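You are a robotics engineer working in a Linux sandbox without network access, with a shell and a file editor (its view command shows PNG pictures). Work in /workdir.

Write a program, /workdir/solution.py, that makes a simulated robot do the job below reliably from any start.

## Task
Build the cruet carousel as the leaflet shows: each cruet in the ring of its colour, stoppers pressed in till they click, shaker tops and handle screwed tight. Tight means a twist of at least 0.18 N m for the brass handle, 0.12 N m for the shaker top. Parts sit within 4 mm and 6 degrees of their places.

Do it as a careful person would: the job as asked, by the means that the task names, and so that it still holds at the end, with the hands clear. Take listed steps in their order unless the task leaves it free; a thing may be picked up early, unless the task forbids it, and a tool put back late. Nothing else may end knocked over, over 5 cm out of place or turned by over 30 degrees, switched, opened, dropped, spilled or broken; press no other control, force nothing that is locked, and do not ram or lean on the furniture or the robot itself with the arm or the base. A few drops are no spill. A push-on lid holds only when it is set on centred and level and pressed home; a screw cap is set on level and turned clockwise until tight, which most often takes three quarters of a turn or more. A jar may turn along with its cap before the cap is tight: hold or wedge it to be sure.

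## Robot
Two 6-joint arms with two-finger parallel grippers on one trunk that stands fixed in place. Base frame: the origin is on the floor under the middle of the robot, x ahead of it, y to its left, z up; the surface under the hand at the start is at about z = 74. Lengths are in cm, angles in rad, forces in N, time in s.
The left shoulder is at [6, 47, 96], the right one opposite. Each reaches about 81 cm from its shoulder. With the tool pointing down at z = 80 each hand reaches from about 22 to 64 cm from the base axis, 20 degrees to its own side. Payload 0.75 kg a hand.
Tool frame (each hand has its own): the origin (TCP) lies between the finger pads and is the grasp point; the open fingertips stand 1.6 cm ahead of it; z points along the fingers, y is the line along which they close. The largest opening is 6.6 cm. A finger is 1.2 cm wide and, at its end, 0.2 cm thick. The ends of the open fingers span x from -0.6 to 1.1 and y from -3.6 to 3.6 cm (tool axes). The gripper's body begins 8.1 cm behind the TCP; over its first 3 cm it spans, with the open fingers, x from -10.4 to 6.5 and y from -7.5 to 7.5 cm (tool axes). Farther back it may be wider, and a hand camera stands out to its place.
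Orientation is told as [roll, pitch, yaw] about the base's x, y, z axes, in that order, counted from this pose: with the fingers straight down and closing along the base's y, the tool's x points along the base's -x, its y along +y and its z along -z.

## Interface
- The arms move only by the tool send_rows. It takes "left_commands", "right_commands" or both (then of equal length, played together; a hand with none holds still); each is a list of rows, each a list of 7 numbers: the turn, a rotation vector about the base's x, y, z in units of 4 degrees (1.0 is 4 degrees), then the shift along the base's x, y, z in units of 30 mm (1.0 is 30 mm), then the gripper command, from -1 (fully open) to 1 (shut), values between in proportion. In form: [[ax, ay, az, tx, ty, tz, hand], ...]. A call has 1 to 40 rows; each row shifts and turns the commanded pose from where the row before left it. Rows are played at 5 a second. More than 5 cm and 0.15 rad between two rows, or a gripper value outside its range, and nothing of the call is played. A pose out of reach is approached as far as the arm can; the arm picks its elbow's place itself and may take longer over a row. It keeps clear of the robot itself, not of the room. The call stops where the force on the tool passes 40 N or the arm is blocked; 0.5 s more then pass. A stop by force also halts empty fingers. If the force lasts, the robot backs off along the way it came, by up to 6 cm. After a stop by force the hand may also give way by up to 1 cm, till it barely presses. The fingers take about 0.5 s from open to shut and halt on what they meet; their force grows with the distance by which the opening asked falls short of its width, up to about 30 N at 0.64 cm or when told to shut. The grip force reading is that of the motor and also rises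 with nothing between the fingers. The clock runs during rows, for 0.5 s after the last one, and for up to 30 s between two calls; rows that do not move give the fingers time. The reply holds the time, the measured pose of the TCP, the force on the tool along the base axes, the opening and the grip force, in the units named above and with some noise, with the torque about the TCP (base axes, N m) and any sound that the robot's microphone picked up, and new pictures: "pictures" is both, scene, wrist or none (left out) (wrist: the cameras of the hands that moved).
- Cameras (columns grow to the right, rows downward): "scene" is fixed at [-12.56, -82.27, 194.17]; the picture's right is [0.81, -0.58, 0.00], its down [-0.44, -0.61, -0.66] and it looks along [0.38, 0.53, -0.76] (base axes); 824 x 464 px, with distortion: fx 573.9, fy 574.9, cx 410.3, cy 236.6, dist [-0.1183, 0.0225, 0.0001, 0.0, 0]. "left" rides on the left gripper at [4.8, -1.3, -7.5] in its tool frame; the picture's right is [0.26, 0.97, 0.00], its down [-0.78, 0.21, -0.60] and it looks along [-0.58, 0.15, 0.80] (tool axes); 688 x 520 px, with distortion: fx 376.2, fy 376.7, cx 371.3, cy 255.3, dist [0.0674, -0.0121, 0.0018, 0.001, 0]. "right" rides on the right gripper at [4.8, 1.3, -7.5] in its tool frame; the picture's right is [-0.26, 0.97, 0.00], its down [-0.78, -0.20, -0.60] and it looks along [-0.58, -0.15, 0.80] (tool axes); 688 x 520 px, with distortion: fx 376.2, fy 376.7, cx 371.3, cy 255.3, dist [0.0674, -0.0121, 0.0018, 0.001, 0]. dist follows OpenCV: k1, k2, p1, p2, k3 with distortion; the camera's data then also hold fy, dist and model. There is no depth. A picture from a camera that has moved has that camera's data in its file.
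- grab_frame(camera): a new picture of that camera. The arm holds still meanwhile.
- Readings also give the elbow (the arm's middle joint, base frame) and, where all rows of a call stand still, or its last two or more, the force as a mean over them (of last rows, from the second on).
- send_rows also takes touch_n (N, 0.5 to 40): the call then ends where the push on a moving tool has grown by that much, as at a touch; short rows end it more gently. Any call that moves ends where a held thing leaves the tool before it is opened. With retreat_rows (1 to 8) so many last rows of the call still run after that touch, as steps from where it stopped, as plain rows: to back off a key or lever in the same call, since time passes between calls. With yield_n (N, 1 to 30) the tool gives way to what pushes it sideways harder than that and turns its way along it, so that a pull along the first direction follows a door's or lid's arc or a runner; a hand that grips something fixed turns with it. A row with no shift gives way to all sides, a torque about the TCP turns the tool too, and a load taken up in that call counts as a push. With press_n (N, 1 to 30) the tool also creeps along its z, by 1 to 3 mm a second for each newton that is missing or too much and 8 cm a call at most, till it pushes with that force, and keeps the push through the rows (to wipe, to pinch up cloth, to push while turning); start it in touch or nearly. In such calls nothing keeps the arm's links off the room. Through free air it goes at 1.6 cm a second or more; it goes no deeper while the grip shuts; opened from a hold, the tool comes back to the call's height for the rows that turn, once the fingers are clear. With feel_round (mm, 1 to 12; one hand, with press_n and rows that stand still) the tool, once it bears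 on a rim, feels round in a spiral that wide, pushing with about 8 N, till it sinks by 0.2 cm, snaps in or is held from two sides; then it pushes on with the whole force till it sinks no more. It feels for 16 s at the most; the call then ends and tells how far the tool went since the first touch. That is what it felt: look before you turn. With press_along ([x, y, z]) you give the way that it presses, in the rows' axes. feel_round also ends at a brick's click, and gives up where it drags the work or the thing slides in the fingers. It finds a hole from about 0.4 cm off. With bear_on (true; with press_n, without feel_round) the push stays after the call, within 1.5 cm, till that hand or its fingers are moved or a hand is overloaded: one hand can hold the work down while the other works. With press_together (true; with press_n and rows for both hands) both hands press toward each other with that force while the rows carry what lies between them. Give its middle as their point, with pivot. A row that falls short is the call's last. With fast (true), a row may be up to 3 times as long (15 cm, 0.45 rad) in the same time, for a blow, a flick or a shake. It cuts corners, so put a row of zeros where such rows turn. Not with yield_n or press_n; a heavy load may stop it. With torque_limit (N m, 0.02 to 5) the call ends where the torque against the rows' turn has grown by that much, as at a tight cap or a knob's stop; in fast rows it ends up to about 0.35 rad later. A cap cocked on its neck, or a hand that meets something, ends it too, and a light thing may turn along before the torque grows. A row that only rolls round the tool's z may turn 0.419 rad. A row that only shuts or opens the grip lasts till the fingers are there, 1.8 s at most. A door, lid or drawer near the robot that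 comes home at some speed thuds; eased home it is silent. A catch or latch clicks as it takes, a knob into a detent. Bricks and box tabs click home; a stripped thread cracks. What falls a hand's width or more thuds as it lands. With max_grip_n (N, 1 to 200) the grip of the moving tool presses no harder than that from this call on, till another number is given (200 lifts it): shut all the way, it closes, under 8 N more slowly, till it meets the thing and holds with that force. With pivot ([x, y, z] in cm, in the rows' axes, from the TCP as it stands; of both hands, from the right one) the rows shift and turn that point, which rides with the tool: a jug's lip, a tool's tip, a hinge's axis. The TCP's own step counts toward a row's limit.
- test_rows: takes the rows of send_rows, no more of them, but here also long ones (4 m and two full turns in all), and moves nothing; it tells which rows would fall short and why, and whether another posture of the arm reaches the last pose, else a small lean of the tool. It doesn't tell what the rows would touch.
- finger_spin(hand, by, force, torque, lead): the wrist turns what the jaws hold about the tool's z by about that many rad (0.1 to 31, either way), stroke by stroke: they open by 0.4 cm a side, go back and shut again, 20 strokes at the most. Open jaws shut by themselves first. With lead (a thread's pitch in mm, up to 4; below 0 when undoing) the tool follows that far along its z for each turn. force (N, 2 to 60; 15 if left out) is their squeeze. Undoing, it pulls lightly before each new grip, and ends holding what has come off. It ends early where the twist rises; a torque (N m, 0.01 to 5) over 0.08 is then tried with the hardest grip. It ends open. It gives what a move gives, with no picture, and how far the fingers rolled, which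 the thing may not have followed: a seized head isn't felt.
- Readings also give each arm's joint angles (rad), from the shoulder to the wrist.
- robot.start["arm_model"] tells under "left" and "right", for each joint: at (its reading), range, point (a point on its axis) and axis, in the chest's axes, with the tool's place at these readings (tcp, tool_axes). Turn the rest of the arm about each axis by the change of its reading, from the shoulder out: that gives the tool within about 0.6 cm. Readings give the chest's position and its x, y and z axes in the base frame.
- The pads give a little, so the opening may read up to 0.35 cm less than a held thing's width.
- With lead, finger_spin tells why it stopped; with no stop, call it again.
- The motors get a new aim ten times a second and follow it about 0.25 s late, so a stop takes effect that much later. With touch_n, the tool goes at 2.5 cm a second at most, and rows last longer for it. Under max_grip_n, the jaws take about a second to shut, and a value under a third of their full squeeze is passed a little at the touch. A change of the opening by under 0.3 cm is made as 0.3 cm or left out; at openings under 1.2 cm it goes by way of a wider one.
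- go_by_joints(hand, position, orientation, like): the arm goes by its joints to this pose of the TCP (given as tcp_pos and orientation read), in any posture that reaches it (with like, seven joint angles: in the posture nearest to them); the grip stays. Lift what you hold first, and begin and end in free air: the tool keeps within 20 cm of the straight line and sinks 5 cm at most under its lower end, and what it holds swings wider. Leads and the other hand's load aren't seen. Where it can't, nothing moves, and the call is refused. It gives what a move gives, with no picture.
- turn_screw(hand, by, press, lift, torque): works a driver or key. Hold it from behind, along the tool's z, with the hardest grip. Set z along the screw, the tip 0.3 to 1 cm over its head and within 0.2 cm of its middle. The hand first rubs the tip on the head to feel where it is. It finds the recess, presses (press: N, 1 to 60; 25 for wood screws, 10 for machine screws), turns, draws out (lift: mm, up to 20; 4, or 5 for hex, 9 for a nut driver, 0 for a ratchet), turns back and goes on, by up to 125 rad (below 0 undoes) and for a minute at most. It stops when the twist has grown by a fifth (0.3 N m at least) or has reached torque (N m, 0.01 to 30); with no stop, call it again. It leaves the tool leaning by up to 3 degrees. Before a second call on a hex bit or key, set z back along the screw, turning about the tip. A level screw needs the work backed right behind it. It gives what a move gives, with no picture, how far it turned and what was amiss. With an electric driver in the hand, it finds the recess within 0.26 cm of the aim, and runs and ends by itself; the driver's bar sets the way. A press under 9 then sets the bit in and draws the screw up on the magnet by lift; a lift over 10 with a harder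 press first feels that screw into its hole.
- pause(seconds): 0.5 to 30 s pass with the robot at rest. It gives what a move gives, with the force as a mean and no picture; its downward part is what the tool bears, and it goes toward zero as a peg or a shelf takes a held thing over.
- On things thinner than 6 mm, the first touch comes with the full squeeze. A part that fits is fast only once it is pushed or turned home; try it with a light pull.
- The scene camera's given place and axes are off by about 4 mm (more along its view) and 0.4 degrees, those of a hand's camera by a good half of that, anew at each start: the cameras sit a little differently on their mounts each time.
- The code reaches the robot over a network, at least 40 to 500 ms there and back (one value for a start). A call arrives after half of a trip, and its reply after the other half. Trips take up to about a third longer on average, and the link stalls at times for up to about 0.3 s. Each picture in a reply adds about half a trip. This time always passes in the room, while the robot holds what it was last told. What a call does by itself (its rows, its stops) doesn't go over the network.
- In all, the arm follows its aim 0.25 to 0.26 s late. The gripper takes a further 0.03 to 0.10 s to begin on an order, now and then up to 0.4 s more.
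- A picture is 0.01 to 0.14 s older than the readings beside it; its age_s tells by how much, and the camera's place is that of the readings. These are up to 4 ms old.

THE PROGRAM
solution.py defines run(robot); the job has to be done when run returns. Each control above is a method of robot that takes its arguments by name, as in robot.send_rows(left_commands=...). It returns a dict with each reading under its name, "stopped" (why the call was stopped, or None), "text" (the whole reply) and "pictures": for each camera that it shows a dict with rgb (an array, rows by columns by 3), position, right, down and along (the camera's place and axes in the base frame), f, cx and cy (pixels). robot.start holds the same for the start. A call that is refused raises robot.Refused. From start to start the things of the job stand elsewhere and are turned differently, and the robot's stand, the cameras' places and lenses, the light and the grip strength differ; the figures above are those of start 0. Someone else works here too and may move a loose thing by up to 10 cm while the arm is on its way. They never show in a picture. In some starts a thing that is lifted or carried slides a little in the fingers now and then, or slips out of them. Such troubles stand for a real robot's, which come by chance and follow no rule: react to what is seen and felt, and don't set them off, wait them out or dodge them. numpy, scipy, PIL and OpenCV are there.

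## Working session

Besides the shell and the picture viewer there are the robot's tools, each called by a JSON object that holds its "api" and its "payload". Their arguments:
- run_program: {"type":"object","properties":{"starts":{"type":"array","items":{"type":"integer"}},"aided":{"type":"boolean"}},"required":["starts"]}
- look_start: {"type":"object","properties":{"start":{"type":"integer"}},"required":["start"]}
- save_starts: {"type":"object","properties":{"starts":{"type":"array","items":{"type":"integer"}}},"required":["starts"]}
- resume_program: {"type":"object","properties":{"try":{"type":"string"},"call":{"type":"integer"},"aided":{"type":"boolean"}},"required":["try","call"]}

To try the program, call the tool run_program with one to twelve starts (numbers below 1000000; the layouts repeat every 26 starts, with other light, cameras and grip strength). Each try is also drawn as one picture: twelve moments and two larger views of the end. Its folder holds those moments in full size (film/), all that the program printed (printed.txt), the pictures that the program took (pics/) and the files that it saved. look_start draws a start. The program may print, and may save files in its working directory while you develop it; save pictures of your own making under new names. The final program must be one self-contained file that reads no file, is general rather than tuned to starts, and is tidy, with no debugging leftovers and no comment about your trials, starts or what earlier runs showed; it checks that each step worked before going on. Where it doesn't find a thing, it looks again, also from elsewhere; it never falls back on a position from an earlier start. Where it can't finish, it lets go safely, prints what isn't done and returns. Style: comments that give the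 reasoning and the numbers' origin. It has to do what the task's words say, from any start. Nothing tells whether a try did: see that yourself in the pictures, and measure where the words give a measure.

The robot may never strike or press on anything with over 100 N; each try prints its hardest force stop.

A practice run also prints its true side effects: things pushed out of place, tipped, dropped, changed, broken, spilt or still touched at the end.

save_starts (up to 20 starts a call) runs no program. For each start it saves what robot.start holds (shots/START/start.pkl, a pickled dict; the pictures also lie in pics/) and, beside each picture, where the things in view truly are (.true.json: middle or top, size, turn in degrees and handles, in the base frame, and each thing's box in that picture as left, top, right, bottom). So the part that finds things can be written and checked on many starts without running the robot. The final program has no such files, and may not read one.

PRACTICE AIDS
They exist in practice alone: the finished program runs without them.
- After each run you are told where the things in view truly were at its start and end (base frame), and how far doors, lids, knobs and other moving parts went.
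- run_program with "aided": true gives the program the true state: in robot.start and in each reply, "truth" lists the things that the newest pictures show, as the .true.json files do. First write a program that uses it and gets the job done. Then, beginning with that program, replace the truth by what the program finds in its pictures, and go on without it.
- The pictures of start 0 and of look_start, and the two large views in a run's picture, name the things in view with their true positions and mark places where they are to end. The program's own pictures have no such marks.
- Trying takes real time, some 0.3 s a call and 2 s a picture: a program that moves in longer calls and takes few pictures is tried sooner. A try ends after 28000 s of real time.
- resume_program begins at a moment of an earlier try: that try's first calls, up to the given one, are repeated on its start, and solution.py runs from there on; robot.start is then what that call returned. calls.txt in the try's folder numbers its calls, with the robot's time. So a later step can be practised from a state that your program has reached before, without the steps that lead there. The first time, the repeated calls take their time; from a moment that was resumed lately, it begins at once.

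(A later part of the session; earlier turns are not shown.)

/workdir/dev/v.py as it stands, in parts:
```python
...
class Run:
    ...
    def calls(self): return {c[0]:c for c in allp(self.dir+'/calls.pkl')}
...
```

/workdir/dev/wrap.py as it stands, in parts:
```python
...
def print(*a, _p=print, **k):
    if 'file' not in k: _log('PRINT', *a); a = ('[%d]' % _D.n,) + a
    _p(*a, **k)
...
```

```bash
cd /workdir/dev; export PYTHONPATH=.:$PYTHONPATH; python tops.py 028_ 2>&1 | cut -c1-420
```

```text
028_start13 719 pepp f6 z12.8 | 292/6 z8.9 t2 
028_start13 731 pepp f6 z7.0 | 472/4 z5.4 t5 
028_start13 755 pepp f16 z7.9 | 475/2 z6.1 t0, 498/1 z5.7 t1, 521/1 z5.4 t6, 534/11 z5.1 t15, 533/12 z5.1 t15, 534/11 z5.0 t21, 536/10 z4.9 t22, 536/12 z4.8 t20, 539/10 z4.6 t12, 539/12 z4.3 t18, 539/12 z4.1 t14, 540/11 z3.9 t11, 541/11 z3.5 t18 DONE
028_start13 820 salt f6 z12.8 | 288/10 z9.9 t1 
028_start13 832 salt f6 z7.8 | 469/3 z5.0 t3 
028_start13 846 salt f16 z6.6 | 472/2 z4.9 t0, 496/0 z4.4 t0, 520/0 z3.8 t2, 535/9 z1.1 t12 
028_start13 871 salt f15 z7.0 | 535/4 z5.6 t10, 545/13 z5.3 t19, 546/12 z4.9 t16, 546/12 z4.8 t15, 546/12 z4.3 t6, 546/12 z4.0 t14, 546/12 z3.9 t12, 546/12 z3.8 t13, 546/12 z3.5 t17, 546/12 z3.4 t17, 546/12 z3.4 t18, 546/12 z3.4 t19, 547/12 z2.8 t16, 547/12 z2.6 t18, 547/11 z2.4 t20 
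028_start13 893 salt f14 z6.5 | 548/3 z5.7 t10, 548/11 z5.8 t12, 549/11 z5.6 t16, 548/13 z5.1 t10, 549/12 z4.2 t8, 550/11 z3.9 t13, 550/12 z3.5 t8, 550/12 z3.1 t10, 551/11 z2.9 t3, 551/12 z2.5 t10, 551/12 z2.5 t8, 551/12 z2.1 t13 
028_start13 913 salt f13 z6.3 | 551/3 z5.3 t10, 555/8 z4.7 t12, 558/9 z3.9 t13, 559/12 z3.5 t12, 558/12 z3.0 t13, 559/12 z2.7 t11, 559/12 z2.6 t11, 559/12 z2.5 t10, 559/12 z2.2 t9, 559/12 z2.1 t13 
028_start13 938 salt f16 z6.8 | 559/4 z6.1 t10, 565/18 z4.5 t8, 571/18 z2.1 t17 
028_start13 969 salt f15 z7.4 | 570/4 z5.8 t17, 570/12 z5.8 t12, 571/11 z6.0 t20, 571/12 z5.5 t14, 571/12 z5.5 t17, 571/12 z5.3 t15, 570/13 z5.2 t14, 571/12 z5.0 t12, 570/12 z5.0 t12, 571/12 z4.9 t11, 571/12 z4.6 t14, 572/11 z4.2 t20, 572/12 z4.1 t15, 571/13 z4.0 t23, 571/12 z3.9 t17, 571/11 z4.0 t22, 571/13 z3.3 t16, 571/12 z3.0 t13, 571/12 z2.9 t16, 570/13 z2.8 t7, 570/12 z2.6 t13 
028_start13 989 salt f14 z7.1 | 571/3 z6.3 t8, 571/11 z6.3 t15, 571/12 z6.0 t16, 573/11 z5.5 t13, 573/12 z5.3 t8, 579/6 z4.3 t8, 581/10 z3.3 t8, 582/11 z2.6 t9, 583/12 z2.3 t9, 583/11 z2.1 t12 
028_start13 1002 salt f13 z5.8 | 585/3 z4.1 t10, 590/6 z2.4 t13, 592/10 z2.3 t19 
028_start13 1023 salt f12 z7.9 | 593/3 z6.5 t10, 593/11 z6.3 t12, 594/12 z6.2 t8, 593/12 z5.9 t12, 594/12 z5.6 t10, 594/12 z5.6 t11, 594/12 z5.6 t9, 593/13 z5.5 t13, 594/11 z5.5 t12, 594/12 z5.3 t12, 594/12 z5.1 t21 DONE
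028_start14 807 pepp f6 z13.9 | 292/6 z9.3 t3 
028_start14 819 pepp f6 z10.8 | 477/0 z7.9 t0 
028_start14 845 pepp f13 z8.5 | 481/0 z7.5 t2, 506/-1 z7.0 t5, 524/5 z6.7 t12, 526/11 z6.6 t11, 526/12 z6.4 t9, 528/22 z6.2 t9, 528/24 z6.2 t12, 529/12 z6.8 t7, 528/24 z7.0 t7, 528/24 z7.5 t9, 529/24 z6.1 t12, 529/11 z6.2 t13, 529/12 z6.2 t15, 529/12 z6.2 t7, 530/24 z6.2 t10, 531/23 z5.5 t11, 530/5 z5.4 t10 
028_start14 871 pepp f13 z6.4 | 531/3 z4.9 t11, 532/10 z5.0 t16, 540/5 z4.9 t14, 541/11 z4.2 t12, 542/11 z4.0 t17, 541/13 z3.8 t14, 541/12 z3.8 t13, 541/12 z3.6 t17, 541/12 z3.5 t12, 541/12 z3.3 t20, 541/12 z3.3 t19, 541/13 z3.1 t17, 541/11 z3.0 t15, 541/12 z3.0 t21, 541/13 z2.8 t18 
028_start14 903 pepp f12 z5.8 | 541/3 z4.3 t7, 542/11 z4.0 t13, 542/12 z4.0 t19, 541/13 z3.8 t15, 542/11 z3.7 t14, 542/12 z3.5 t12, 542/12 z3.1 t15, 543/12 z2.9 t13, 543/12 z2.6 t11, 543/12 z2.6 t12, 543/12 z2.3 t12, 543/12 z2.3 t14, 543/12 z2.3 t8, 544/12 z2.6 t13, 543/12 z2.4 t13, 544/12 z2.5 t11, 544/12 z2.6 t8, 544/12 z2.3 t7, 543/12 z2.1 t11, 544/12 z2.1 t7, 547/9 z0.5 t12 
028_start14 930 pepp f13 z3.6 | 547/4 z2.1 t5, 547/24 z1.8 t15, 547/12 z1.6 t16, 547/12 z1.3 t11 
028_start14 959 pepp f12 z6.4 | 547/4 z5.3 t14, 547/11 z5.3 t10, 548/24 z5.0 t17, 548/12 z4.7 t17, 548/12 z4.5 t17, 548/12 z4.4 t10, 548/24 z3.5 t7, 548/24 z3.3 t18, 548/12 z3.5 t16, 548/12 z3.2 t13, 548/13 z3.2 t12, 548/12 z3.7 t8, 548/12 z3.8 t8, 548/12 z3.8 t10, 548/12 z3.0 t10, 548/12 z3.1 t10, 548/12 z3.2 t11, 548/12 z3.3 t14, 548/12 z2.2 t13 
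028_start14 979 pepp f11 z4.5 | 548/4 z3.5 t4, 548/12 z3.2 t13, 548/11 z3.0 t13, 548/12 z2.7 t19, 549/12 z2.6 t16, 548/13 z2.5 t10, 549/11 z2.6 t16, 548/13 z2.3 t12, 548/12 z2.1 t12 
028_start14 1012 pepp f10 z5.0 | 549/3 z3.8 t13, 548/12 z3.5 t14, 549/12 z3.4 t17, 548/13 z3.4 t12, 548/12 z3.3 t11, 548/12 z3.4 t15, 548/12 z3.3 t13, 548/12 z3.0 t12, 548/12 z2.9 t12, 548/12 z2.9 t16, 547/13 z2.7 t11, 547/12 z2.5 t16, 547/13 z2.6 t9, 547/12 z2.8 t8, 547/12 z3.0 t17, 547/12 z2.9 t6, 547/12 z2.5 t10, 547/12 z2.2 t11, 547/12 z2.4 t20, 547/12 z2.5 t13, 546/13 z2.4 t7, 546/12 z2.3 t11, 546/12 z2.0 t14 
028_start14 1024 pepp f10 z3.8 | 549/1 z0.8 t10 
028_start14 1038 pepp f9 z4.7 | 550/3 z3.7 t3, 550/11 z3.6 t6, 558/5 z1.6 t15, 559/11 z1.4 t10 
028_start14 1073 pepp f8 z5.0 | 559/3 z4.2 t8, 560/12 z4.2 t15, 559/13 z4.1 t9, 559/11 z4.0 t11, 559/12 z3.9 t14, 559/13 z3.8 t10, 559/12 z3.6 t7, 559/12 z3.6 t6, 559/12 z3.5 t16, 559/12 z3.9 t10, 559/12 z3.9 t7, 560/12 z4.4 t9, 559/13 z4.4 t7, 560/11 z4.5 t4, 559/13 z4.4 t6, 559/12 z4.6 t1, 560/11 z4.4 t5, 560/12 z3.8 t9, 559/12 z3.9 t12, 559/13 z3.6 t7, 560/11 z3.9 t7, 560/12 z3.8 t6, 559/13 z3.6 t7, 560/11 z2.9 t1
028_start14 1108 pepp f13 z6.8 | 560/3 z5.0 t6, 562/22 z4.0 t10, 563/23 z3.5 t19, 563/12 z3.3 t15, 564/11 z3.1 t18, 563/13 z3.0 t14, 564/11 z2.7 t13, 564/12 z2.6 t15, 565/12 z2.5 t16, 565/12 z2.4 t16, 564/12 z2.3 t17, 565/12 z2.2 t15, 565/12 z1.9 t17 
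028_start15 788 pepp f6 z10.1 | 294/4 z6.2 t0 
028_start15 800 pepp f6 z5.2 | 478/0 z2.5 t8 
028_start15 818 pepp f16 z6.2 | 482/0 z4.7 t5, 506/1 z4.1 t3, 526/3 z4.1 t9, 528/22 z3.5 t19, 533/7 z3.3 t19, 533/12 z3.2 t23, 539/6 z3.0 t23, 542/10 z-1.6 t10 
028_start15 835 pepp f15 z6.4 | 543/2 z4.9 t-1, 547/7 z3.8 t14, 547/13 z3.6 t15, 548/11 z3.4 t15, 548/12 z3.1 t14, 548/12 z3.0 t12, 548/12 z2.5 t17 
028_start15 847 pepp f14 z7.1 | 548/3 z5.4 t10, 549/11 z5.4 t20 DONE
028_start15 906 salt f6 z13.5 | 289/9 z10.9 t-1 
028_start15 918 salt f6 z10.5 | 470/4 z8.3 t2 
028_start15 931 salt f16 z6.1 | 473/0 z4.9 t2, 497/1 z3.9 t1, 521/0 z2.6 t5 
028_start15 949 salt f15 z7.9 | 522/3 z6.2 t3, 540/5 z5.6 t18, 548/4 z5.4 t20, 548/12 z5.2 t27, 548/12 z5.1 t21, 549/12 z5.1 t13, 548/12 z5.1 t20, 549/12 z4.7 t18 DONE
028_start16 739 pepp f4 z12.4 | 289/9 z9.4 t2 
028_start16 751 pepp f4 z6.0 | 473/0 z4.0 t5 
028_start16 785 pepp f13 z8.0 | 479/-1 z6.7 t2, 502/1 z6.4 t-2, 522/3 z6.0 t5, 530/16 z5.6 t13, 530/12 z5.5 t16, 532/10 z5.6 t17, 532/12 z5.6 t18, 533/12 z6.0 t12, 532/13 z7.0 t6, 532/12 z6.8 t8, 532/12 z7.0 t9, 532/12 z7.3 t8, 532/12 z7.2 t9, 532/12 z7.2 t8, 532/12 z7.0 t13, 532/11 z7.3 t19, 533/12 z7.3 t15, 533/12 z7.2 t20, 533/12 z7.4 t15, 533/12 z6.1 t16, 533/12 z6.0 t17, 532/13 z3.9 t12, 532/4 z3.8 t15 
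028_start16 799 pepp f13 z4.5 | 533/4 z3.0 t10, 541/3 z2.7 t18, 553/0 z-1.0 t24 
028_start16 811 pepp f12 z3.7 | 554/3 z2.2 t6, 556/9 z1.1 t18 
028_start16 844 pepp f11 z5.4 | 557/2 z4.4 t14, 557/12 z4.6 t16, 557/12 z4.5 t6, 557/12 z4.3 t12, 558/12 z4.2 t15, 558/12 z3.8 t7, 558/12 z3.8 t6, 558/12 z3.7 t11, 558/12 z3.6 t12, 558/12 z3.5 t12, 558/12 z3.5 t11, 559/11 z3.4 t18, 559/12 z3.5 t14, 558/13 z4.4 t10, 558/12 z3.6 t14, 559/11 z3.5 t11, 559/12 z3.1 t14, 559/12 z3.6 t11, 559/12 z3.2 t9, 559/12 z3.2 t9, 560/12 z3.1 t9, 561/11 z2.7 t9, 560/13 z2.6 t3, 568/4 
028_start16 886 pepp f13 z7.2 | 568/4 z5.7 t12, 568/11 z5.6 t16, 569/12 z5.5 t14, 569/12 z5.2 t12, 569/12 z5.1 t12, 569/12 z4.9 t12, 569/12 z4.9 t13, 569/12 z5.0 t14, 568/13 z4.9 t12, 569/11 z5.0 t16, 569/13 z6.4 t9, 569/24 z6.2 t12, 569/12 z6.3 t10, 569/24 z6.7 t13, 569/12 z6.6 t5, 569/24 z5.7 t12, 568/12 z5.8 t14, 569/12 z6.2 t16, 569/12 z5.6 t7, 569/24 z4.8 t6, 569/16 z4.2 t14 
028_start16 917 pepp f13 z6.1 | 570/4 z4.6 t1, 569/24 z4.3 t16, 570/11 z4.1 t14, 570/12 z4.0 t9, 571/23 z3.6 t12, 571/12 z3.4 t9, 571/24 z3.5 t18, 572/12 z3.4 t15, 572/12 z3.8 t9, 572/12 z4.1 t11, 572/12 z4.2 t8, 572/12 z4.2 t16, 572/12 z4.2 t10, 572/12 z3.8 t18, 572/12 z3.7 t18, 572/12 z4.0 t13, 573/11 z3.6 t15, 573/12 z3.4 t15, 573/12 z3.0 t11, 582/4 z-0.1 t14 
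028_start16 931 pepp f12 z4.1 | 582/3 z2.3 t9, 582/12 z2.4 t14, 582/12 z2.2 t15 
028_start16 967 pepp f11 z5.5 | 582/3 z4.3 t8, 582/12 z4.3 t9, 582/12 z4.2 t12, 582/12 z4.0 t15, 582/12 z4.0 t14, 582/12 z3.9 t12, 582/12 z3.6 t11, 582/12 z3.5 t12, 582/12 z3.4 t8, 583/12 z3.3 t7, 582/13 z3.6 t13, 583/11 z3.5 t18, 583/13 z4.3 t7, 582/12 z4.4 t9, 582/12 z3.9 t14, 582/12 z4.2 t12, 582/12 z4.3 t5, 582/12 z4.0 t4, 582/12 z3.8 t14, 582/12 z3.5 t12, 582/12 z3.6 t10, 582/12 z3.1 t13, 584/11 z2.4 t8, 584/12 
028_start16 980 pepp f11 z6.0 | 585/2 z5.1 t15, 586/11 z5.0 t19 DONE
028_start16 1041 salt f4 z12.8 | 294/3 z9.7 t0 
028_start16 1053 salt f4 z9.1 | 477/2 z7.4 t6 
028_start16 1066 salt f13 z4.8 | 480/0 z3.8 t2, 503/1 z3.0 t4, 525/2 z1.5 t16 
028_start16 1086 salt f12 z8.5 | 526/3 z7.7 t8, 536/13 z6.8 t14, 537/11 z6.9 t19, 539/10 z6.9 t17, 539/12 z6.7 t13, 539/12 z6.6 t15, 540/11 z6.4 t20, 540/12 z6.3 t18, 540/12 z6.3 t23, 540/12 z6.2 t24 DONE
028_start17 750 pepp f6 z9.2 | 292/5 z4.4 t3 
028_start17 762 pepp f6 z8.1 | 475/1 z5.9 t3 
028_start17 782 pepp f16 z6.8 | 480/-1 z5.6 t3, 504/0 z5.3 t4, 525/2 z5.0 t14, 531/6 z4.8 t17, 532/11 z4.8 t20, 532/12 z4.6 t16, 533/11 z4.4 t18, 539/6 z3.9 t24, 540/11 z3.6 t21, 549/5 z-1.5 t0 
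028_start17 795 pepp f15 z5.7 | 550/2 z3.9 t7, 551/11 z3.4 t14, 559/5 z0.4 t8 
028_start17 807 pepp f14 z7.1 | 559/3 z6.0 t11, 560/11 z5.8 t18 DONE
028_start17 867 salt f6 z11.5 | 297/1 z8.4 t0 
028_start17 879 salt f6 z7.5 | 472/9 z4.9 t5 
028_start17 891 salt f16 z5.2 | 477/-1 z3.1 t2, 500/1 z2.1 t5 
028_start17 910 salt f15 z6.4 | 505/-1 z5.6 t1, 526/2 z4.9 t16, 531/7 z4.5 t20, 536/7 z4.4 t17, 538/9 z4.4 t23, 539/12 z4.6 t17, 539/12 z4.5 t23, 539/12 z4.2 t23, 538/12 z4.1 t20 DONE
028_start21 703 pepp f6 z11.2 | 295/3 z7.7 t3 
028_start21 715 pepp f6 z7.6 | 476/4 z5.8 t2 
028_start21 740 pepp f19 z8.3 | 477/4 z7.2 t0, 500/0 z6.7 t0, 524/1 z6.1 t7, 530/17 z6.0 t12, 531/11 z5.5 t13, 534/10 z5.1 t9, 544/13 z4.0 t16, 544/12 z4.0 t18, 544/12 z3.8 t21, 544/12 z3.5 t13, 545/11 z3.4 t16, 544/13 z3.1 t14, 544/12 z3.0 t19, 545/11 z2.9 t17 
028_start21 760 pepp f18 z6.9 | 544/4 z4.9 t9, 545/11 z4.8 t11, 545/12 z4.7 t13, 545/12 z4.8 t17, 545/12 z4.4 t13, 545/12 z4.3 t14, 545/12 z4.1 t14, 546/11 z3.9 t17, 546/12 z3.6 t21, 546/12 z3.4 t24 DONE
028_start21 816 salt f6 z12.0 | 290/7 z8.2 t1 
028_start21 828 salt f6 z7.3 | 470/5 z4.9 t3 
028_start21 839 salt f19 z5.4 | 473/1 z-0.4 t2 
028_start21 857 salt f18 z7.8 | 476/1 z6.4 t1, 500/0 z5.9 t-2, 522/2 z4.9 t9, 534/11 z4.1 t13, 535/12 z3.8 t14, 534/12 z3.7 t13, 535/12 z3.6 t14, 541/6 z-0.4 t13 
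028_start21 876 salt f16 z7.4 | 541/3 z6.6 t8, 542/23 z6.2 t17, 542/12 z5.5 t10, 543/23 z5.2 t12, 543/12 z5.1 t15, 543/12 z4.7 t15, 544/11 z4.5 t15, 545/12 z4.3 t15, 556/1 z0.1 t12 
028_start21 898 salt f15 z8.6 | 555/4 z7.6 t10, 555/24 z7.2 t18, 555/12 z6.9 t14, 555/12 z6.6 t19, 556/12 z6.5 t15, 556/12 z6.5 t9, 556/12 z6.7 t12, 556/12 z6.5 t17, 555/12 z6.5 t18, 556/12 z6.2 t15, 556/12 z6.3 t18, 556/12 z6.0 t20 DONE
028_start22 709 pepp f6 z12.1 | 293/5 z8.6 t-1 
028_start22 721 pepp f6 z7.0 | 474/4 z4.8 t1 
028_start22 753 pepp f16 z7.6 | 476/3 z6.2 t1, 498/1 z5.8 t2, 521/1 z5.7 t5, 529/16 z5.4 t6, 530/23 z5.1 t16, 532/10 z4.9 t10, 533/23 z4.5 t21, 534/11 z4.5 t17, 534/12 z4.3 t16, 534/12 z4.3 t16, 534/12 z4.0 t17, 535/11 z3.8 t20, 538/9 z3.7 t17, 538/12 z3.7 t14, 539/11 z3.5 t21, 538/13 z3.4 t16, 539/12 z3.1 t12, 539/12 z3.0 t11, 538/12 z2.9 t16, 538/13 z2.8 t14 
028_start22 775 pepp f15 z7.1 | 538/4 z5.6 t6, 541/9 z5.2 t12, 541/12 z4.8 t10, 541/12 z4.7 t11, 541/12 z4.7 t8, 542/11 z4.4 t11, 542/12 z4.2 t10, 542/12 z4.2 t17, 542/12 z3.9 t13, 542/12 z3.9 t20, 542/12 z3.8 t18 DONE
028_start22 840 salt f6 z9.4 | 289/9 z6.3 t0 
028_start22 852 salt f6 z10.2 | 472/2 z8.3 t4 
028_start22 872 salt f16 z6.7 | 474/2 z5.6 t4, 498/0 z5.2 t-2, 521/1 z4.8 t6, 531/14 z4.7 t16, 531/12 z4.4 t16, 533/10 z4.2 t12, 537/7 z4.1 t18, 538/12 z3.9 t18, 537/12 z3.7 t18, 539/11 z2.2 t13 
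028_start22 888 salt f15 z6.7 | 539/4 z5.3 t12, 539/11 z5.1 t10, 540/12 z4.9 t16, 541/11 z5.0 t13, 541/11 z4.7 t15, 548/6 z2.3 t9 
028_start22 908 salt f14 z6.5 | 548/4 z5.5 t6, 548/11 z5.5 t15, 548/12 z5.2 t11, 548/12 z4.9 t17, 549/12 z4.9 t15, 548/12 z4.6 t9, 548/12 z4.6 t16, 549/12 z4.5 t11, 549/11 z4.2 t18, 558/4 z1.5 t7 
028_start22 920 salt f13 z4.9 | 559/3 z3.7 t0, 568/3 z0.8 t4 
028_start22 945 salt f12 z6.9 | 568/3 z6.1 t5, 568/12 z5.9 t12, 568/12 z5.9 t8, 569/11 z5.9 t16, 568/13 z5.6 t17, 568/12 z5.5 t12, 569/12 z5.5 t14, 568/12 z5.5 t19, 569/12 z5.4 t16, 569/12 z5.4 t13, 568/13 z5.2 t13, 569/11 z5.2 t24 DONE
028_start23 799 pepp f4 z11.2 | 291/6 z8.7 t2 
028_start23 811 pepp f4 z9.5 | 471/4 z8.1 t10 
028_start23 822 pepp f19 z5.7 | 477/-3 z1.4 t0 
028_start23 838 pepp f18 z7.6 | 479/1 z6.0 t0, 504/-1 z5.5 t3, 526/2 z5.1 t8, 538/11 z4.1 t22, 540/11 z3.5 t15, 545/7 z0.8 t14 
028_start23 853 pepp f16 z7.3 | 546/2 z5.0 t9, 549/9 z4.6 t22, 555/6 z4.9 t19, 554/13 z4.8 t19, 555/11 z4.6 t22 DONE
028_start23 900 salt f4 z14.4 | 295/3 z11.8 t2 
028_start23 912 salt f4 z9.4 | 476/3 z6.7 t5 
028_start23 923 salt f19 z5.9 | 480/-1 z2.9 t3 
028_start23 935 salt f18 z6.8 | 485/-1 z3.9 t3, 511/-2 z0.7 t3 
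028_start23 952 salt f16 z6.7 | 516/-2 z5.7 t5, 533/6 z5.0 t12, 540/5 z4.9 t20, 544/9 z4.7 t23, 544/12 z4.5 t23, 545/11 z3.3 t14, 547/10 z1.1 t17 
028_start23 964 salt f15 z6.9 | 549/1 z4.5 t10, 555/6 z2.3 t18 
028_start23 976 salt f14 z5.0 | 555/3 z3.2 t10, 563/4 z-0.6 t22 
028_start23 992 salt f13 z5.4 | 563/3 z4.6 t14, 563/12 z4.4 t17, 563/12 z4.2 t19, 563/12 z3.7 t13, 564/12 z3.6 t11, 563/12 z3.5 t20 DONE
028_start25 752 pepp f4 z10.2 | 293/5 z7.4 t3 
028_start25 764 pepp f4 z7.5 | 475/2 z5.9 t4 
028_start25 783 pepp f16 z5.0 | 478/0 z3.9 t4, 504/-1 z3.4 t3, 523/4 z3.1 t17, 528/7 z2.7 t16, 533/7 z2.6 t23, 537/8 z2.7 t24, 539/10 z2.6 t20, 539/12 z2.6 t20, 539/12 z2.4 t20 DONE
028_start25 842 salt f4 z12.8 | 290/7 z10.4 t-4 
028_start25 854 salt f4 z8.2 | 472/4 z6.6 t4 
028_start25 869 salt f16 z7.5 | 474/2 z6.1 t4, 497/1 z5.9 t-3, 521/0 z5.3 t7, 537/7 z3.3 t5, 543/18 z1.8 t11 
028_start25 891 salt f15 z5.7 | 543/4 z4.5 t13, 544/11 z4.1 t19, 548/8 z4.0 t16, 549/11 z4.0 t20, 548/13 z3.9 t17, 548/12 z3.7 t20, 548/12 z3.6 t12, 548/12 z3.4 t16, 547/13 z3.4 t16, 547/12 z3.4 t9, 547/12 z3.0 t15, 547/12 z2.8 t17 
028_start25 903 salt f14 z5.8 | 549/3 z3.5 t-1, 551/9 z3.1 t18 
028_start25 918 salt f13 z4.8 | 551/3 z3.8 t13, 562/1 z0.9 t7 
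028_start25 942 salt f12 z7.4 | 563/4 z6.4 t6, 563/12 z6.4 t8, 563/11 z6.2 t11, 563/12 z6.2 t15, 564/12 z5.9 t11, 563/13 z6.1 t8, 564/11 z6.1 t19, 563/13 z5.7 t14, 563/12 z5.8 t14, 564/11 z5.5 t14, 564/12 z5.6 t12, 564/12 z5.5 t16, 564/12 z5.4 t17, 564/12 z5.4 t15, 564/12 z5.2 t19 DONE
```

```bash
cd /workdir/dev; export PYTHONPATH=.:$PYTHONPATH; python - <<'E'
from v import *
for name in ['028_start13','028_start22','028_start25']:
  R=Run(name); C=R.calls(); last=None
  print(name)
  for n in sorted(C):
    T=C[n][3].get('truth') or []
    s=[(t['name'],np.round(t['centre'],2).tolist(),t.get('yaw')) for t in T if ('top' in t['name'] or 'handle' in t['name'])]
    if s and s!=last and n>250: print(n,C[n][1],len(T),s)
    last=s
E
```

```text
028_start13
269 grab_frame 16 [('brass handle', [58.8, 37.8, 77.6], -152.0), ('bottle stopper', [34.7, -24.0, 75.7], 94.0)]
273 send_rows 16 [('brass handle', [58.9, 37.9, 77.7], -152.0), ('bottle stopper', [34.7, -24.0, 75.7], 94.0)]
274 send_rows 16 [('brass handle', [58.5, 38.0, 78.9], -151.0), ('bottle stopper', [34.7, -24.0, 75.7], 94.0)]
275 send_rows 16 [('brass handle', [58.6, 38.0, 79.1], -151.0), ('bottle stopper', [34.7, -24.0, 75.7], 94.0)]
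276 send_rows 16 [('brass handle', [32.4, 0.4, 88.7], 162.0), ('bottle stopper', [34.7, -24.0, 75.7], 94.0)]
277 send_rows 16 [('brass handle', [32.1, 0.3, 88.1], 162.0), ('bottle stopper', [34.7, -24.0, 75.7], 94.0)]
278 grab_frame 16 [('brass handle', [32.1, 0.3, 88.0], 162.0)]
280 send_rows 16 [('brass handle', [32.0, 0.3, 86.7], 163.0)]
281 send_rows 16 [('brass handle', [32.0, 0.2, 85.9], 162.0)]
282 send_rows 16 [('brass handle', [32.1, 0.3, 85.6], 162.0)]
283 send_rows 16 [('brass handle', [32.0, 0.3, 85.6], 162.0)]
284 send_rows 16 [('brass handle', [32.0, 0.2, 85.6], 162.0)]
291 grab_frame 16 [('brass handle', [32.0, 0.2, 85.6], 162.0), ('bottle stopper', [34.7, -24.0, 75.7], 94.0)]
296 send_rows 16 [('brass handle', [32.1, 0.3, 85.5], -126.0), ('bottle stopper', [34.7, -24.0, 75.7], 94.0)]
297 send_rows 16 [('brass handle', [32.1, 0.3, 85.5], -135.0), ('bottle stopper', [34.7, -24.0, 75.7], 94.0)]
308 send_rows 16 [('brass handle', [32.1, 0.3, 85.5], -132.0), ('bottle stopper', [34.7, -24.0, 75.7], 94.0)]
309 send_rows 16 [('brass handle', [32.1, 0.3, 85.4], -61.0), ('bottle stopper', [34.7, -24.0, 75.7], 94.0)]
310 send_rows 16 [('brass handle', [32.1, 0.3, 85.4], -70.0), ('bottle stopper', [34.7, -24.0, 75.7], 94.0)]
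321 send_rows 16 [('brass handle', [32.1, 0.3, 85.4], -68.0), ('bottle stopper', [34.7, -24.0, 75.7], 94.0)]
322 send_rows 16 [('brass handle', [32.1, 0.3, 85.3], -6.0), ('bottle stopper', [34.7, -24.0, 75.7], 94.0)]
334 send_rows 16 [('brass handle', [32.1, 0.3, 85.3], -4.0), ('bottle stopper', [34.7, -24.0, 75.7], 94.0)]
335 send_rows 16 [('brass handle', [32.1, 0.3, 85.2], 65.0), ('bottle stopper', [34.7, -24.0, 75.7], 94.0)]
336 send_rows 16 [('brass handle', [32.1, 0.3, 85.2], 57.0), ('bottle stopper', [34.7, -24.0, 75.7], 94.0)]
348 send_rows 16 [('brass handle', [32.1, 0.3, 85.1], 118.0), ('bottle stopper', [34.7, -24.0, 75.7], 94.0)]
360 send_rows 16 [('brass handle', [32.1, 0.3, 85.1], 120.0), ('bottle stopper', [34.7, -24.0, 75.7], 94.0)]
361 send_rows 16 [('brass handle', [32.1, 0.3, 85.1], 112.0), ('bottle stopper', [34.7, -24.0, 75.7], 94.0)]
372 send_rows 16 [('brass handle', [32.1, 0.3, 85.1], 109.0), ('bottle stopper', [34.7, -24.0, 75.7], 94.0)]
373 send_rows 16 [('brass handle', [32.1, 0.3, 85.1], 84.0), ('bottle stopper', [34.7, -24.0, 75.7], 94.0)]
374 send_rows 16 [('brass handle', [32.1, 0.3, 85.1], 60.0), ('bottle stopper', [34.7, -24.0, 75.7], 94.0)]
375 send_rows 16 [('brass handle', [32.1, 0.3, 85.1], 36.0), ('bottle stopper', [34.7, -24.0, 75.7], 94.0)]
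376 send_rows 16 [('brass handle', [32.0, 0.3, 85.1], 12.0), ('bottle stopper', [34.7, -24.0, 75.7], 94.0)]
377 send_rows 16 [('brass handle', [32.0, 0.3, 85.1], -12.0), ('bottle stopper', [34.7, -24.0, 75.7], 94.0)]
378 send_rows 16 [('brass handle', [32.0, 0.3, 85.0], -36.0), ('bottle stopper', [34.7, -24.0, 75.7], 94.0)]
379 send_rows 16 [('brass handle', [32.0, 0.3, 85.0], -60.0), ('bottle stopper', [34.7, -24.0, 75.7], 94.0)]
380 send_rows 16 [('brass handle', [32.0, 0.3, 85.0], -83.0), ('bottle stopper', [34.7, -24.0, 75.7], 94.0)]
381 send_rows 16 [('brass handle', [32.0, 0.3, 85.0], -107.0), ('bottle stopper', [34.7, -24.0, 75.7], 94.0)]
382 send_rows 16 [('brass handle', [32.0, 0.3, 85.0], -132.0), ('bottle stopper', [34.7, -24.0, 75.7], 94.0)]
383 send_rows 16 [('brass handle', [32.0, 0.3, 85.0], -156.0), ('bottle stopper', [34.7, -24.0, 75.7], 94.0)]
384 send_rows 16 [('brass handle', [32.0, 0.3, 85.0], -180.0), ('bottle stopper', [34.7, -24.0, 75.7], 94.0)]
385 send_rows 16 [('brass handle', [32.0, 0.3, 85.0], 176.0), ('bottle stopper', [34.7, -24.0, 75.7], 94.0)]
396 send_rows 16 [('brass handle', [32.0, 0.3, 85.0], 178.0), ('bottle stopper', [34.7, -24.0, 75.7], 94.0)]
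397 send_rows 16 [('brass handle', [32.0, 0.3, 85.0], 174.0), ('bottle stopper', [34.7, -24.0, 75.7], 94.0)]
398 send_rows 16 [('brass handle', [32.0, 0.3, 85.0], 150.0), ('bottle stopper', [34.7, -24.0, 75.7], 94.0)]
399 send_rows 16 [('brass handle', [32.0, 0.3, 85.0], 126.0), ('bottle stopper', [34.7, -24.0, 75.7], 94.0)]
400 send_rows 16 [('brass handle', [32.0, 0.3, 85.0], 101.0), ('bottle stopper', [34.7, -24.0, 75.7], 94.0)]
401 send_rows 16 [('brass handle', [32.0, 0.3, 85.0], 77.0), ('bottle stopper', [34.7, -24.0, 75.7], 94.0)]
402 send_rows 16 [('brass handle', [32.0, 0.3, 84.9], 53.0), ('bottle stopper', [34.7, -24.0, 75.7], 94.0)]
403 send_rows 16 [('brass handle', [32.0, 0.3, 84.9], 29.0), ('bottle stopper', [34.7, -24.0, 75.7], 94.0)]
404 send_rows 16 [('brass handle', [32.0, 0.3, 84.9], 5.0), ('bottle stopper', [34.7, -24.0, 75.7], 94.0)]
405 send_rows 16 [('brass handle', [32.0, 0.3, 84.9], -19.0), ('bottle stopper', [34.7, -24.0, 75.7], 94.0)]
406 send_rows 16 [('brass handle', [32.0, 0.3, 84.9], -43.0), ('bottle stopper', [34.7, -24.0, 75.7], 94.0)]
407 send_rows 16 [('brass handle', [32.0, 0.3, 84.9], -67.0), ('bottle stopper', [34.7, -24.0, 75.7], 94.0)]
408 send_rows 16 [('brass handle', [32.0, 0.3, 84.9], -92.0), ('bottle stopper', [34.7, -24.0, 75.7], 94.0)]
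409 send_rows 16 [('brass handle', [32.0, 0.3, 84.9], -116.0), ('bottle stopper', [34.7, -24.0, 75.7], 94.0)]
410 send_rows 16 [('brass handle', [32.0, 0.3, 84.9], -120.0), ('bottle stopper', [34.7, -24.0, 75.7], 94.0)]
421 send_rows 16 [('brass handle', [32.0, 0.3, 84.9], -119.0), ('bottle stopper', [34.7, -24.0, 75.7], 94.0)]
422 send_rows 16 [('brass handle', [32.0, 0.3, 84.9], -122.0), ('bottle stopper', [34.7, -24.0, 75.7], 94.0)]
423 send_rows 16 [('brass handle', [32.0, 0.3, 84.9], -146.0), ('bottle stopper', [34.7, -24.0, 75.7], 94.0)]
424 send_rows 16 [('brass handle', [32.0, 0.3, 84.9], -171.0), ('bottle stopper', [34.7, -24.0, 75.7], 94.0)]
425 send_rows 16 [('brass handle', [32.0, 0.3, 84.9], 165.0), ('bottle stopper', [34.7, -24.0, 75.7], 94.0)]
426 send_rows 16 [('brass handle', [32.0, 0.3, 84.9], 142.0), ('bottle stopper', [34.7, -24.0, 75.7], 94.0)]
427 send_rows 16 [('brass handle', [32.0, 0.3, 84.9], 137.0), ('bottle stopper', [34.7, -24.0, 75.7], 94.0)]
428 send_rows 16 [('brass handle', [32.0, 0.3, 84.8], 117.0), ('bottle stopper', [34.7, -24.0, 75.7], 94.0)]
429 send_rows 16 [('brass handle', [32.0, 0.3, 84.8], 115.0), ('bottle stopper', [34.7, -24.0, 75.7], 94.0)]
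430 send_rows 16 [('brass handle', [32.0, 0.3, 84.8], 114.0), ('bottle stopper', [34.7, -24.0, 75.7], 94.0)]
432 send_rows 16 [('brass handle', [32.0, 0.3, 84.8], 113.0), ('bottle stopper', [34.7, -24.0, 75.7], 94.0)]
433 send_rows 16 [('brass handle', [32.0, 0.3, 84.8], 111.0), ('bottle stopper', [34.7, -24.0, 75.7], 94.0)]
434 send_rows 16 [('brass handle', [32.0, 0.4, 84.8], 111.0), ('bottle stopper', [34.7, -24.0, 75.7], 94.0)]
445 grab_frame 16 [('brass handle', [32.0, 0.4, 84.8], 111.0)]
028_start22
251 grab_frame 16 [('brass handle', [50.2, 43.7, 77.6], -93.0)]
283 send_rows 16 [('brass handle', [50.2, 43.7, 77.7], -93.0)]
284 send_rows 16 [('brass handle', [49.7, 43.6, 78.5], -93.0)]
285 send_rows 16 [('brass handle', [49.8, 43.6, 78.6], -93.0)]
286 send_rows 16 [('brass handle', [32.7, -0.5, 88.6], -154.0)]
287 send_rows 16 [('brass handle', [32.9, -0.6, 87.3], -153.0)]
290 send_rows 16 [('brass handle', [32.6, -0.8, 86.7], -153.0)]
291 send_rows 16 [('brass handle', [32.7, -0.6, 86.7], -153.0)]
292 send_rows 16 [('brass handle', [32.8, -0.7, 86.6], -153.0)]
293 send_rows 16 [('brass handle', [32.5, -0.8, 86.5], -153.0)]
294 send_rows 16 [('brass handle', [32.6, -0.6, 86.6], -153.0)]
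295 send_rows 16 [('brass handle', [32.6, -0.6, 85.9], -153.0)]
296 send_rows 16 [('brass handle', [32.6, -0.5, 85.6], -153.0)]
308 send_rows 16 [('brass handle', [32.6, -0.6, 85.6], -151.0)]
309 send_rows 16 [('brass handle', [32.6, -0.6, 85.5], -80.0)]
310 send_rows 16 [('brass handle', [32.6, -0.6, 85.5], -88.0)]
321 send_rows 16 [('brass handle', [32.6, -0.6, 85.5], -87.0)]
322 send_rows 16 [('brass handle', [32.6, -0.6, 85.4], -26.0)]
324 send_rows 16 [('brass handle', [32.6, -0.6, 85.4], -27.0)]
334 send_rows 16 [('brass handle', [32.6, -0.6, 85.4], -26.0)]
335 send_rows 16 [('brass handle', [32.6, -0.6, 85.3], 43.0)]
336 send_rows 16 [('brass handle', [32.6, -0.6, 85.3], 35.0)]
346 send_rows 16 [('brass handle', [32.6, -0.6, 85.3], 38.0)]
347 send_rows 16 [('brass handle', [32.6, -0.6, 85.2], 100.0)]
359 send_rows 16 [('brass handle', [32.6, -0.6, 85.2], 101.0)]
360 send_rows 16 [('brass handle', [32.6, -0.6, 85.1], 172.0)]
361 send_rows 16 [('brass handle', [32.6, -0.6, 85.1], 164.0)]
372 send_rows 16 [('brass handle', [32.6, -0.6, 85.1], 168.0)]
373 send_rows 16 [('brass handle', [32.6, -0.6, 85.1], 159.0)]
383 send_rows 16 [('brass handle', [32.6, -0.6, 85.1], 160.0)]
384 send_rows 16 [('brass handle', [32.6, -0.6, 85.1], 156.0)]
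385 send_rows 16 [('brass handle', [32.6, -0.6, 85.1], 132.0)]
386 send_rows 16 [('brass handle', [32.6, -0.6, 85.1], 108.0)]
387 send_rows 16 [('brass handle', [32.6, -0.6, 85.1], 84.0)]
388 send_rows 16 [('brass handle', [32.6, -0.6, 85.1], 59.0)]
389 send_rows 16 [('brass handle', [32.6, -0.9, 85.1], 35.0)]
390 send_rows 16 [('brass handle', [32.6, -0.9, 85.0], 11.0)]
391 send_rows 16 [('brass handle', [32.6, -0.9, 85.0], -14.0)]
392 send_rows 16 [('brass handle', [32.6, -0.9, 85.0], -38.0)]
393 send_rows 16 [('brass handle', [32.6, -0.9, 85.0], -62.0)]
394 send_rows 16 [('brass handle', [32.6, -0.9, 85.0], -86.0)]
395 send_rows 16 [('brass handle', [32.6, -0.9, 85.0], -110.0)]
396 send_rows 16 [('brass handle', [32.6, -0.9, 85.0], -134.0)]
397 send_rows 16 [('brass handle', [32.6, -0.9, 85.0], -139.0)]
408 send_rows 16 [('brass handle', [32.6, -0.9, 85.0], -138.0)]
409 send_rows 16 [('brass handle', [32.6, -0.9, 85.0], -142.0)]
410 send_rows 16 [('brass handle', [32.6, -0.9, 85.0], -166.0)]
411 send_rows 16 [('brass handle', [32.6, -0.9, 85.0], 169.0)]
412 send_rows 16 [('brass handle', [32.6, -0.9, 85.0], 145.0)]
413 send_rows 16 [('brass handle', [32.6, -1.0, 85.0], 121.0)]
414 send_rows 16 [('brass handle', [32.6, -1.0, 84.9], 97.0)]
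415 send_rows 16 [('brass handle', [32.6, -1.0, 84.9], 73.0)]
416 send_rows 16 [('brass handle', [32.6, -1.0, 84.9], 49.0)]
417 send_rows 16 [('brass handle', [32.6, -1.0, 84.9], 25.0)]
418 send_rows 16 [('brass handle', [32.6, -1.0, 84.9], 0.0)]
419 send_rows 16 [('brass handle', [32.6, -1.0, 84.9], -24.0)]
420 send_rows 16 [('brass handle', [32.6, -1.0, 84.9], -48.0)]
421 send_rows 16 [('brass handle', [32.6, -1.0, 84.9], -72.0)]
422 send_rows 16 [('brass handle', [32.6, -1.0, 84.9], -76.0)]
423 send_rows 16 [('brass handle', [32.6, -1.0, 84.9], -77.0)]
433 send_rows 16 [('brass handle', [32.6, -1.0, 84.9], -75.0)]
434 send_rows 16 [('brass handle', [32.6, -1.0, 84.9], -79.0)]
435 send_rows 16 [('brass handle', [32.6, -1.0, 84.9], -103.0)]
436 send_rows 16 [('brass handle', [32.6, -1.0, 84.9], -128.0)]
437 send_rows 16 [('brass handle', [32.6, -1.0, 84.9], -151.0)]
438 send_rows 16 [('brass handle', [32.6, -1.0, 84.9], -175.0)]
439 send_rows 16 [('brass handle', [32.6, -1.0, 84.8], 164.0)]
440 send_rows 16 [('brass handle', [32.6, -1.0, 84.8], 162.0)]
441 send_rows 16 [('brass handle', [32.6, -1.0, 84.8], 160.0)]
442 send_rows 16 [('brass handle', [32.6, -1.0, 84.8], 159.0)]
708 send_rows 16 [('brass handle', [32.6, -1.0, 84.8], 160.0)]
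721 send_rows 16 [('brass handle', [32.6, -1.0, 84.8], 161.0)]
869 send_rows 16 [('brass handle', [32.6, -1.1, 84.8], 161.0)]
028_start25
```

```bash
cd /workdir; grep -n "torque_limit" -r dev/src_old1 dev/src_old2 dev/src_old3 dev/ex*.py | cut -c1-220; ls runs | sed 's/_start.*//' | uniq -c | tr '\n' ' '; grep -h "!!" runs/02[5-8]*/log.txt | sed 's/^ *[0-9]* *[0-9.]* *//' | sed 's/[0-9.]\+/N/g' | sort | uniq -c | sort -rn | head -20
```

```text
dev/src_old2/m_turn.py:190:            elif arm.bear(poses[done:], -UP * self.push, torque_limit=0.13):
dev/src_old3/m_turn.py:47:            if arm.bear(poses[done % 2:done + 1:2], -UP * self.light, torque_limit=0.3):
dev/ex11.py:12:        R.set_opening(0,max_grip_n=200); d=roll(-3.0,8,torque_limit=.15); st=link.reply['stopped']
      1 002       1 004       3 005       1 006       1 007       2 008      10 009       1 010       1 011       1 012       1 013       1 014       1 015       1 016       1 017       1 018       1 019       2 020       1 021       1 022       1 023       1 024       6 025      10 026      10 027      10 028      50 !! stopped in row N (left hand): the torque grew by the amount asked; the commanded pose is now the measured one
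     32 !! heard: snap
      9 !! stopped in row N (right hand): the torque grew by the amount asked; the commanded pose is now the measured one
      5 !! stopped in row N (right hand): the held thing left the tool; the commanded pose is now the measured one
      5 !! stopped in row N (left hand): the held thing left the tool; the commanded pose is now the measured one
      4 !! stopped in row N (right hand): the arm was blocked; the commanded pose is now the measured one
      3 !! stopped in row N (right hand): the force on the tool changed by as much as was asked; the commanded pose now lies on the row's line, as far along as the tool got
      2 !! stopped in row N (left hand): the arm was blocked; the commanded pose is now the measured one
      1 !! heard: thud, thud, thud stopped in row N (left hand): the held thing left the tool; the commanded pose is now the measured one
      1 !! heard: thud, thud, thud
      1 !! heard: snap stopped in row N (right hand): the force on the tool passed its limit at N N (the readings are from after the stop); the commanded pose is now the measured one
```

```bash
cd /workdir/dev; export PYTHONPATH=.:$PYTHONPATH; cat v.py | head -80; python - <<'E'
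from v import *
R=Run('028_start13'); C=R.calls()
print(C[750][3]['text'])
print(C[750][2])
E
```

```text
from tools import *
def allp(f):
    out=[]
    with open(f,'rb') as h:
        while True:
            try: out.append(pickle.load(h))
            except EOFError: return out
class Run:
    def __init__(self,name):
        self.dir=glob.glob(f'/workdir/runs/{name}')[0]; self.s=int(self.dir.split('start')[1])
        self.meta={d['n']:d for d in allp(self.dir+'/views.pkl')}; self.fits=allp(self.dir+'/fits.pkl') if os.path.exists(self.dir+'/fits.pkl') else []
        self.st=start_of(self.s%26); self.C={h:Chain(self.st,h) for h in('left','right')}
        if self.fits: self.use(self.fits[0])
    def calls(self): return {c[0]:c for c in allp(self.dir+'/calls.pkl')}
    def use(self,F):
        for h,c in self.C.items(): c.errors,c.white=F['arms'][h]
    def view(self,n):
        d=self.meta[n]; R=d['read'][1]; f=sorted(glob.glob(self.dir+'/pics/*.png'),key=lambda x:int(os.path.basename(x).split('_')[0]))[-len(self.meta):][list(self.meta).index(n)]
        assert d['side'] in f; rgb=cv2.imread(f)[:,:,::-1]
        pic=dict(rgb=rgb,position=d['read'][0],right=R[:,0],down=R[:,1],along=R[:,2],f=d['focal'][0],fy=d['focal'][1],cx=d['centre'][0],cy=d['centre'][1],dist=d['dist'])
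        v=View(pic,self.C[d['side']],d['q'],Pose(*d['tool']),d['opening']); v.h=d['side']; v.n=n; return v
    def snap(self,n):
        F=[f for f in self.fits if max(v[0] for v in f['views'])<=n][-1]; self.use(F)
        V=[self.view(v[0]) for v in F['views']]
        for v,m in zip(V,F['views']): v.other_hands=[(Pose(*p),hand_hulls(V[0].opening)) for p in m[2]]
        T=[Thing(k,Pose(p,R)) for k,p,R,_ in F['things']]
        return V,T,[t for t,x in zip(T,F['things']) if x[3]]
    def job(self,step):
        import lib
        f=glob.glob(f'{self.dir}/st/s_{step}_*.pkl')[0]
        class U(pickle.Unpickler):
            def persistent_load(s,i): return getattr(lib,i[1]) if i[0]=='class' else None if i[0]=='robot' else KINDS[i[1]]
        return U(open(f,'rb')).load()[2]
if __name__=='__main__':
    ims=[]; half=float(sys.argv[1])
    for a in sys.argv[2:]:
        name,ns=a.split(':'); R=Run(name.replace('.','_start'))
        for n in map(int,ns.split(',')):
            V,T,L=R.snap(n)
            for v in V[:2]:
                for things in ((),T):
                    im=zoom(v,L[0].middle(),half,320,things) if half else (overlay(v,T) if things else None)
                    if im is not None: cv2.putText(im,f'{name}:{v.n}{v.h[0]}',(3,12),0,.45,(0,255,255),1); ims.append(im)
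    cv2.imwrite('/workdir/v/a.png',mont(ims,4 if half else 2))
t: 1489.8
left_tcp_pos: [26.16, 3.69, 85.64]
left_orientation: [0.01, 0.057, -0.726]
left_wrist_force: [-0.5, 6.1, 19.6]
left_mean force: [0.05, 3.49, 20.31]
left_ft_torque: [-0.15, -0.16, 0.2]
left_grip_width: 3.31
left_finger_force: 28.3
left_joint angles: [1.129, 0.583, 0.0, 1.405, 0.014, 1.21, 0.398]
left_elbow: [15.2, 27.61, 117.8]
right_tcp_pos: [15.59, -13.35, 97.69]
right_orientation: [-0.04, -0.576, 1.244]
right_wrist_force: [0.0, -0.7, 1.1]
right_mean force: [-0.05, -0.58, 0.18]
right_ft_torque: [-0.04, 0.02, -0.01]
right_grip_width: 6.59
right_finger_force: 0.1
right_joint angles: [1.349, -0.304, 0.0, 2.286, -0.173, 0.597, 0.23]
right_elbow: [5.3, -50.2, 126.41]
left joints allow a turn about the tool's z of: [3.316, -2.618]
chest position: [0.0, 0.02, 95.98]
chest axes: [[1.0, 0.0, 0.0001], [0.0, 1.0, 0.0], [-0.0001, 0.0, 1.0]]
{'left_commands': [[-0.00889113302259447, 0.023696367306466806, -0.3311759622219042, -0.00021968369660167278, -0.0003175820102825355, -0.0004363317189112574, 1.0], [-0.0091573536771751, 0.024419798602270767, -0.34121130398084093, -0.0002280754278558561, -0.0003269942915622437, -0.0004495035374532108, 1.0], [-0.008884905006261299, 0.023706770254209655, -0.33117539255749323, -0.00022304594314329998, -0.0003171326462686845, -0.00043623134128741486, 1.0], [-0.0538700750403667, 0.14363649852895127, -2.0071261779112377, -0.0015415212178785016, -0.0017758476361298865, -0.002628339385931137, 1.0], [0.0, 0.0, 0.0, 0.0, 0.0, 0.0, 1.0], [0.0, 0.0, 0.0, 0.0, 0.0, 0.0, 1.0]]}
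```

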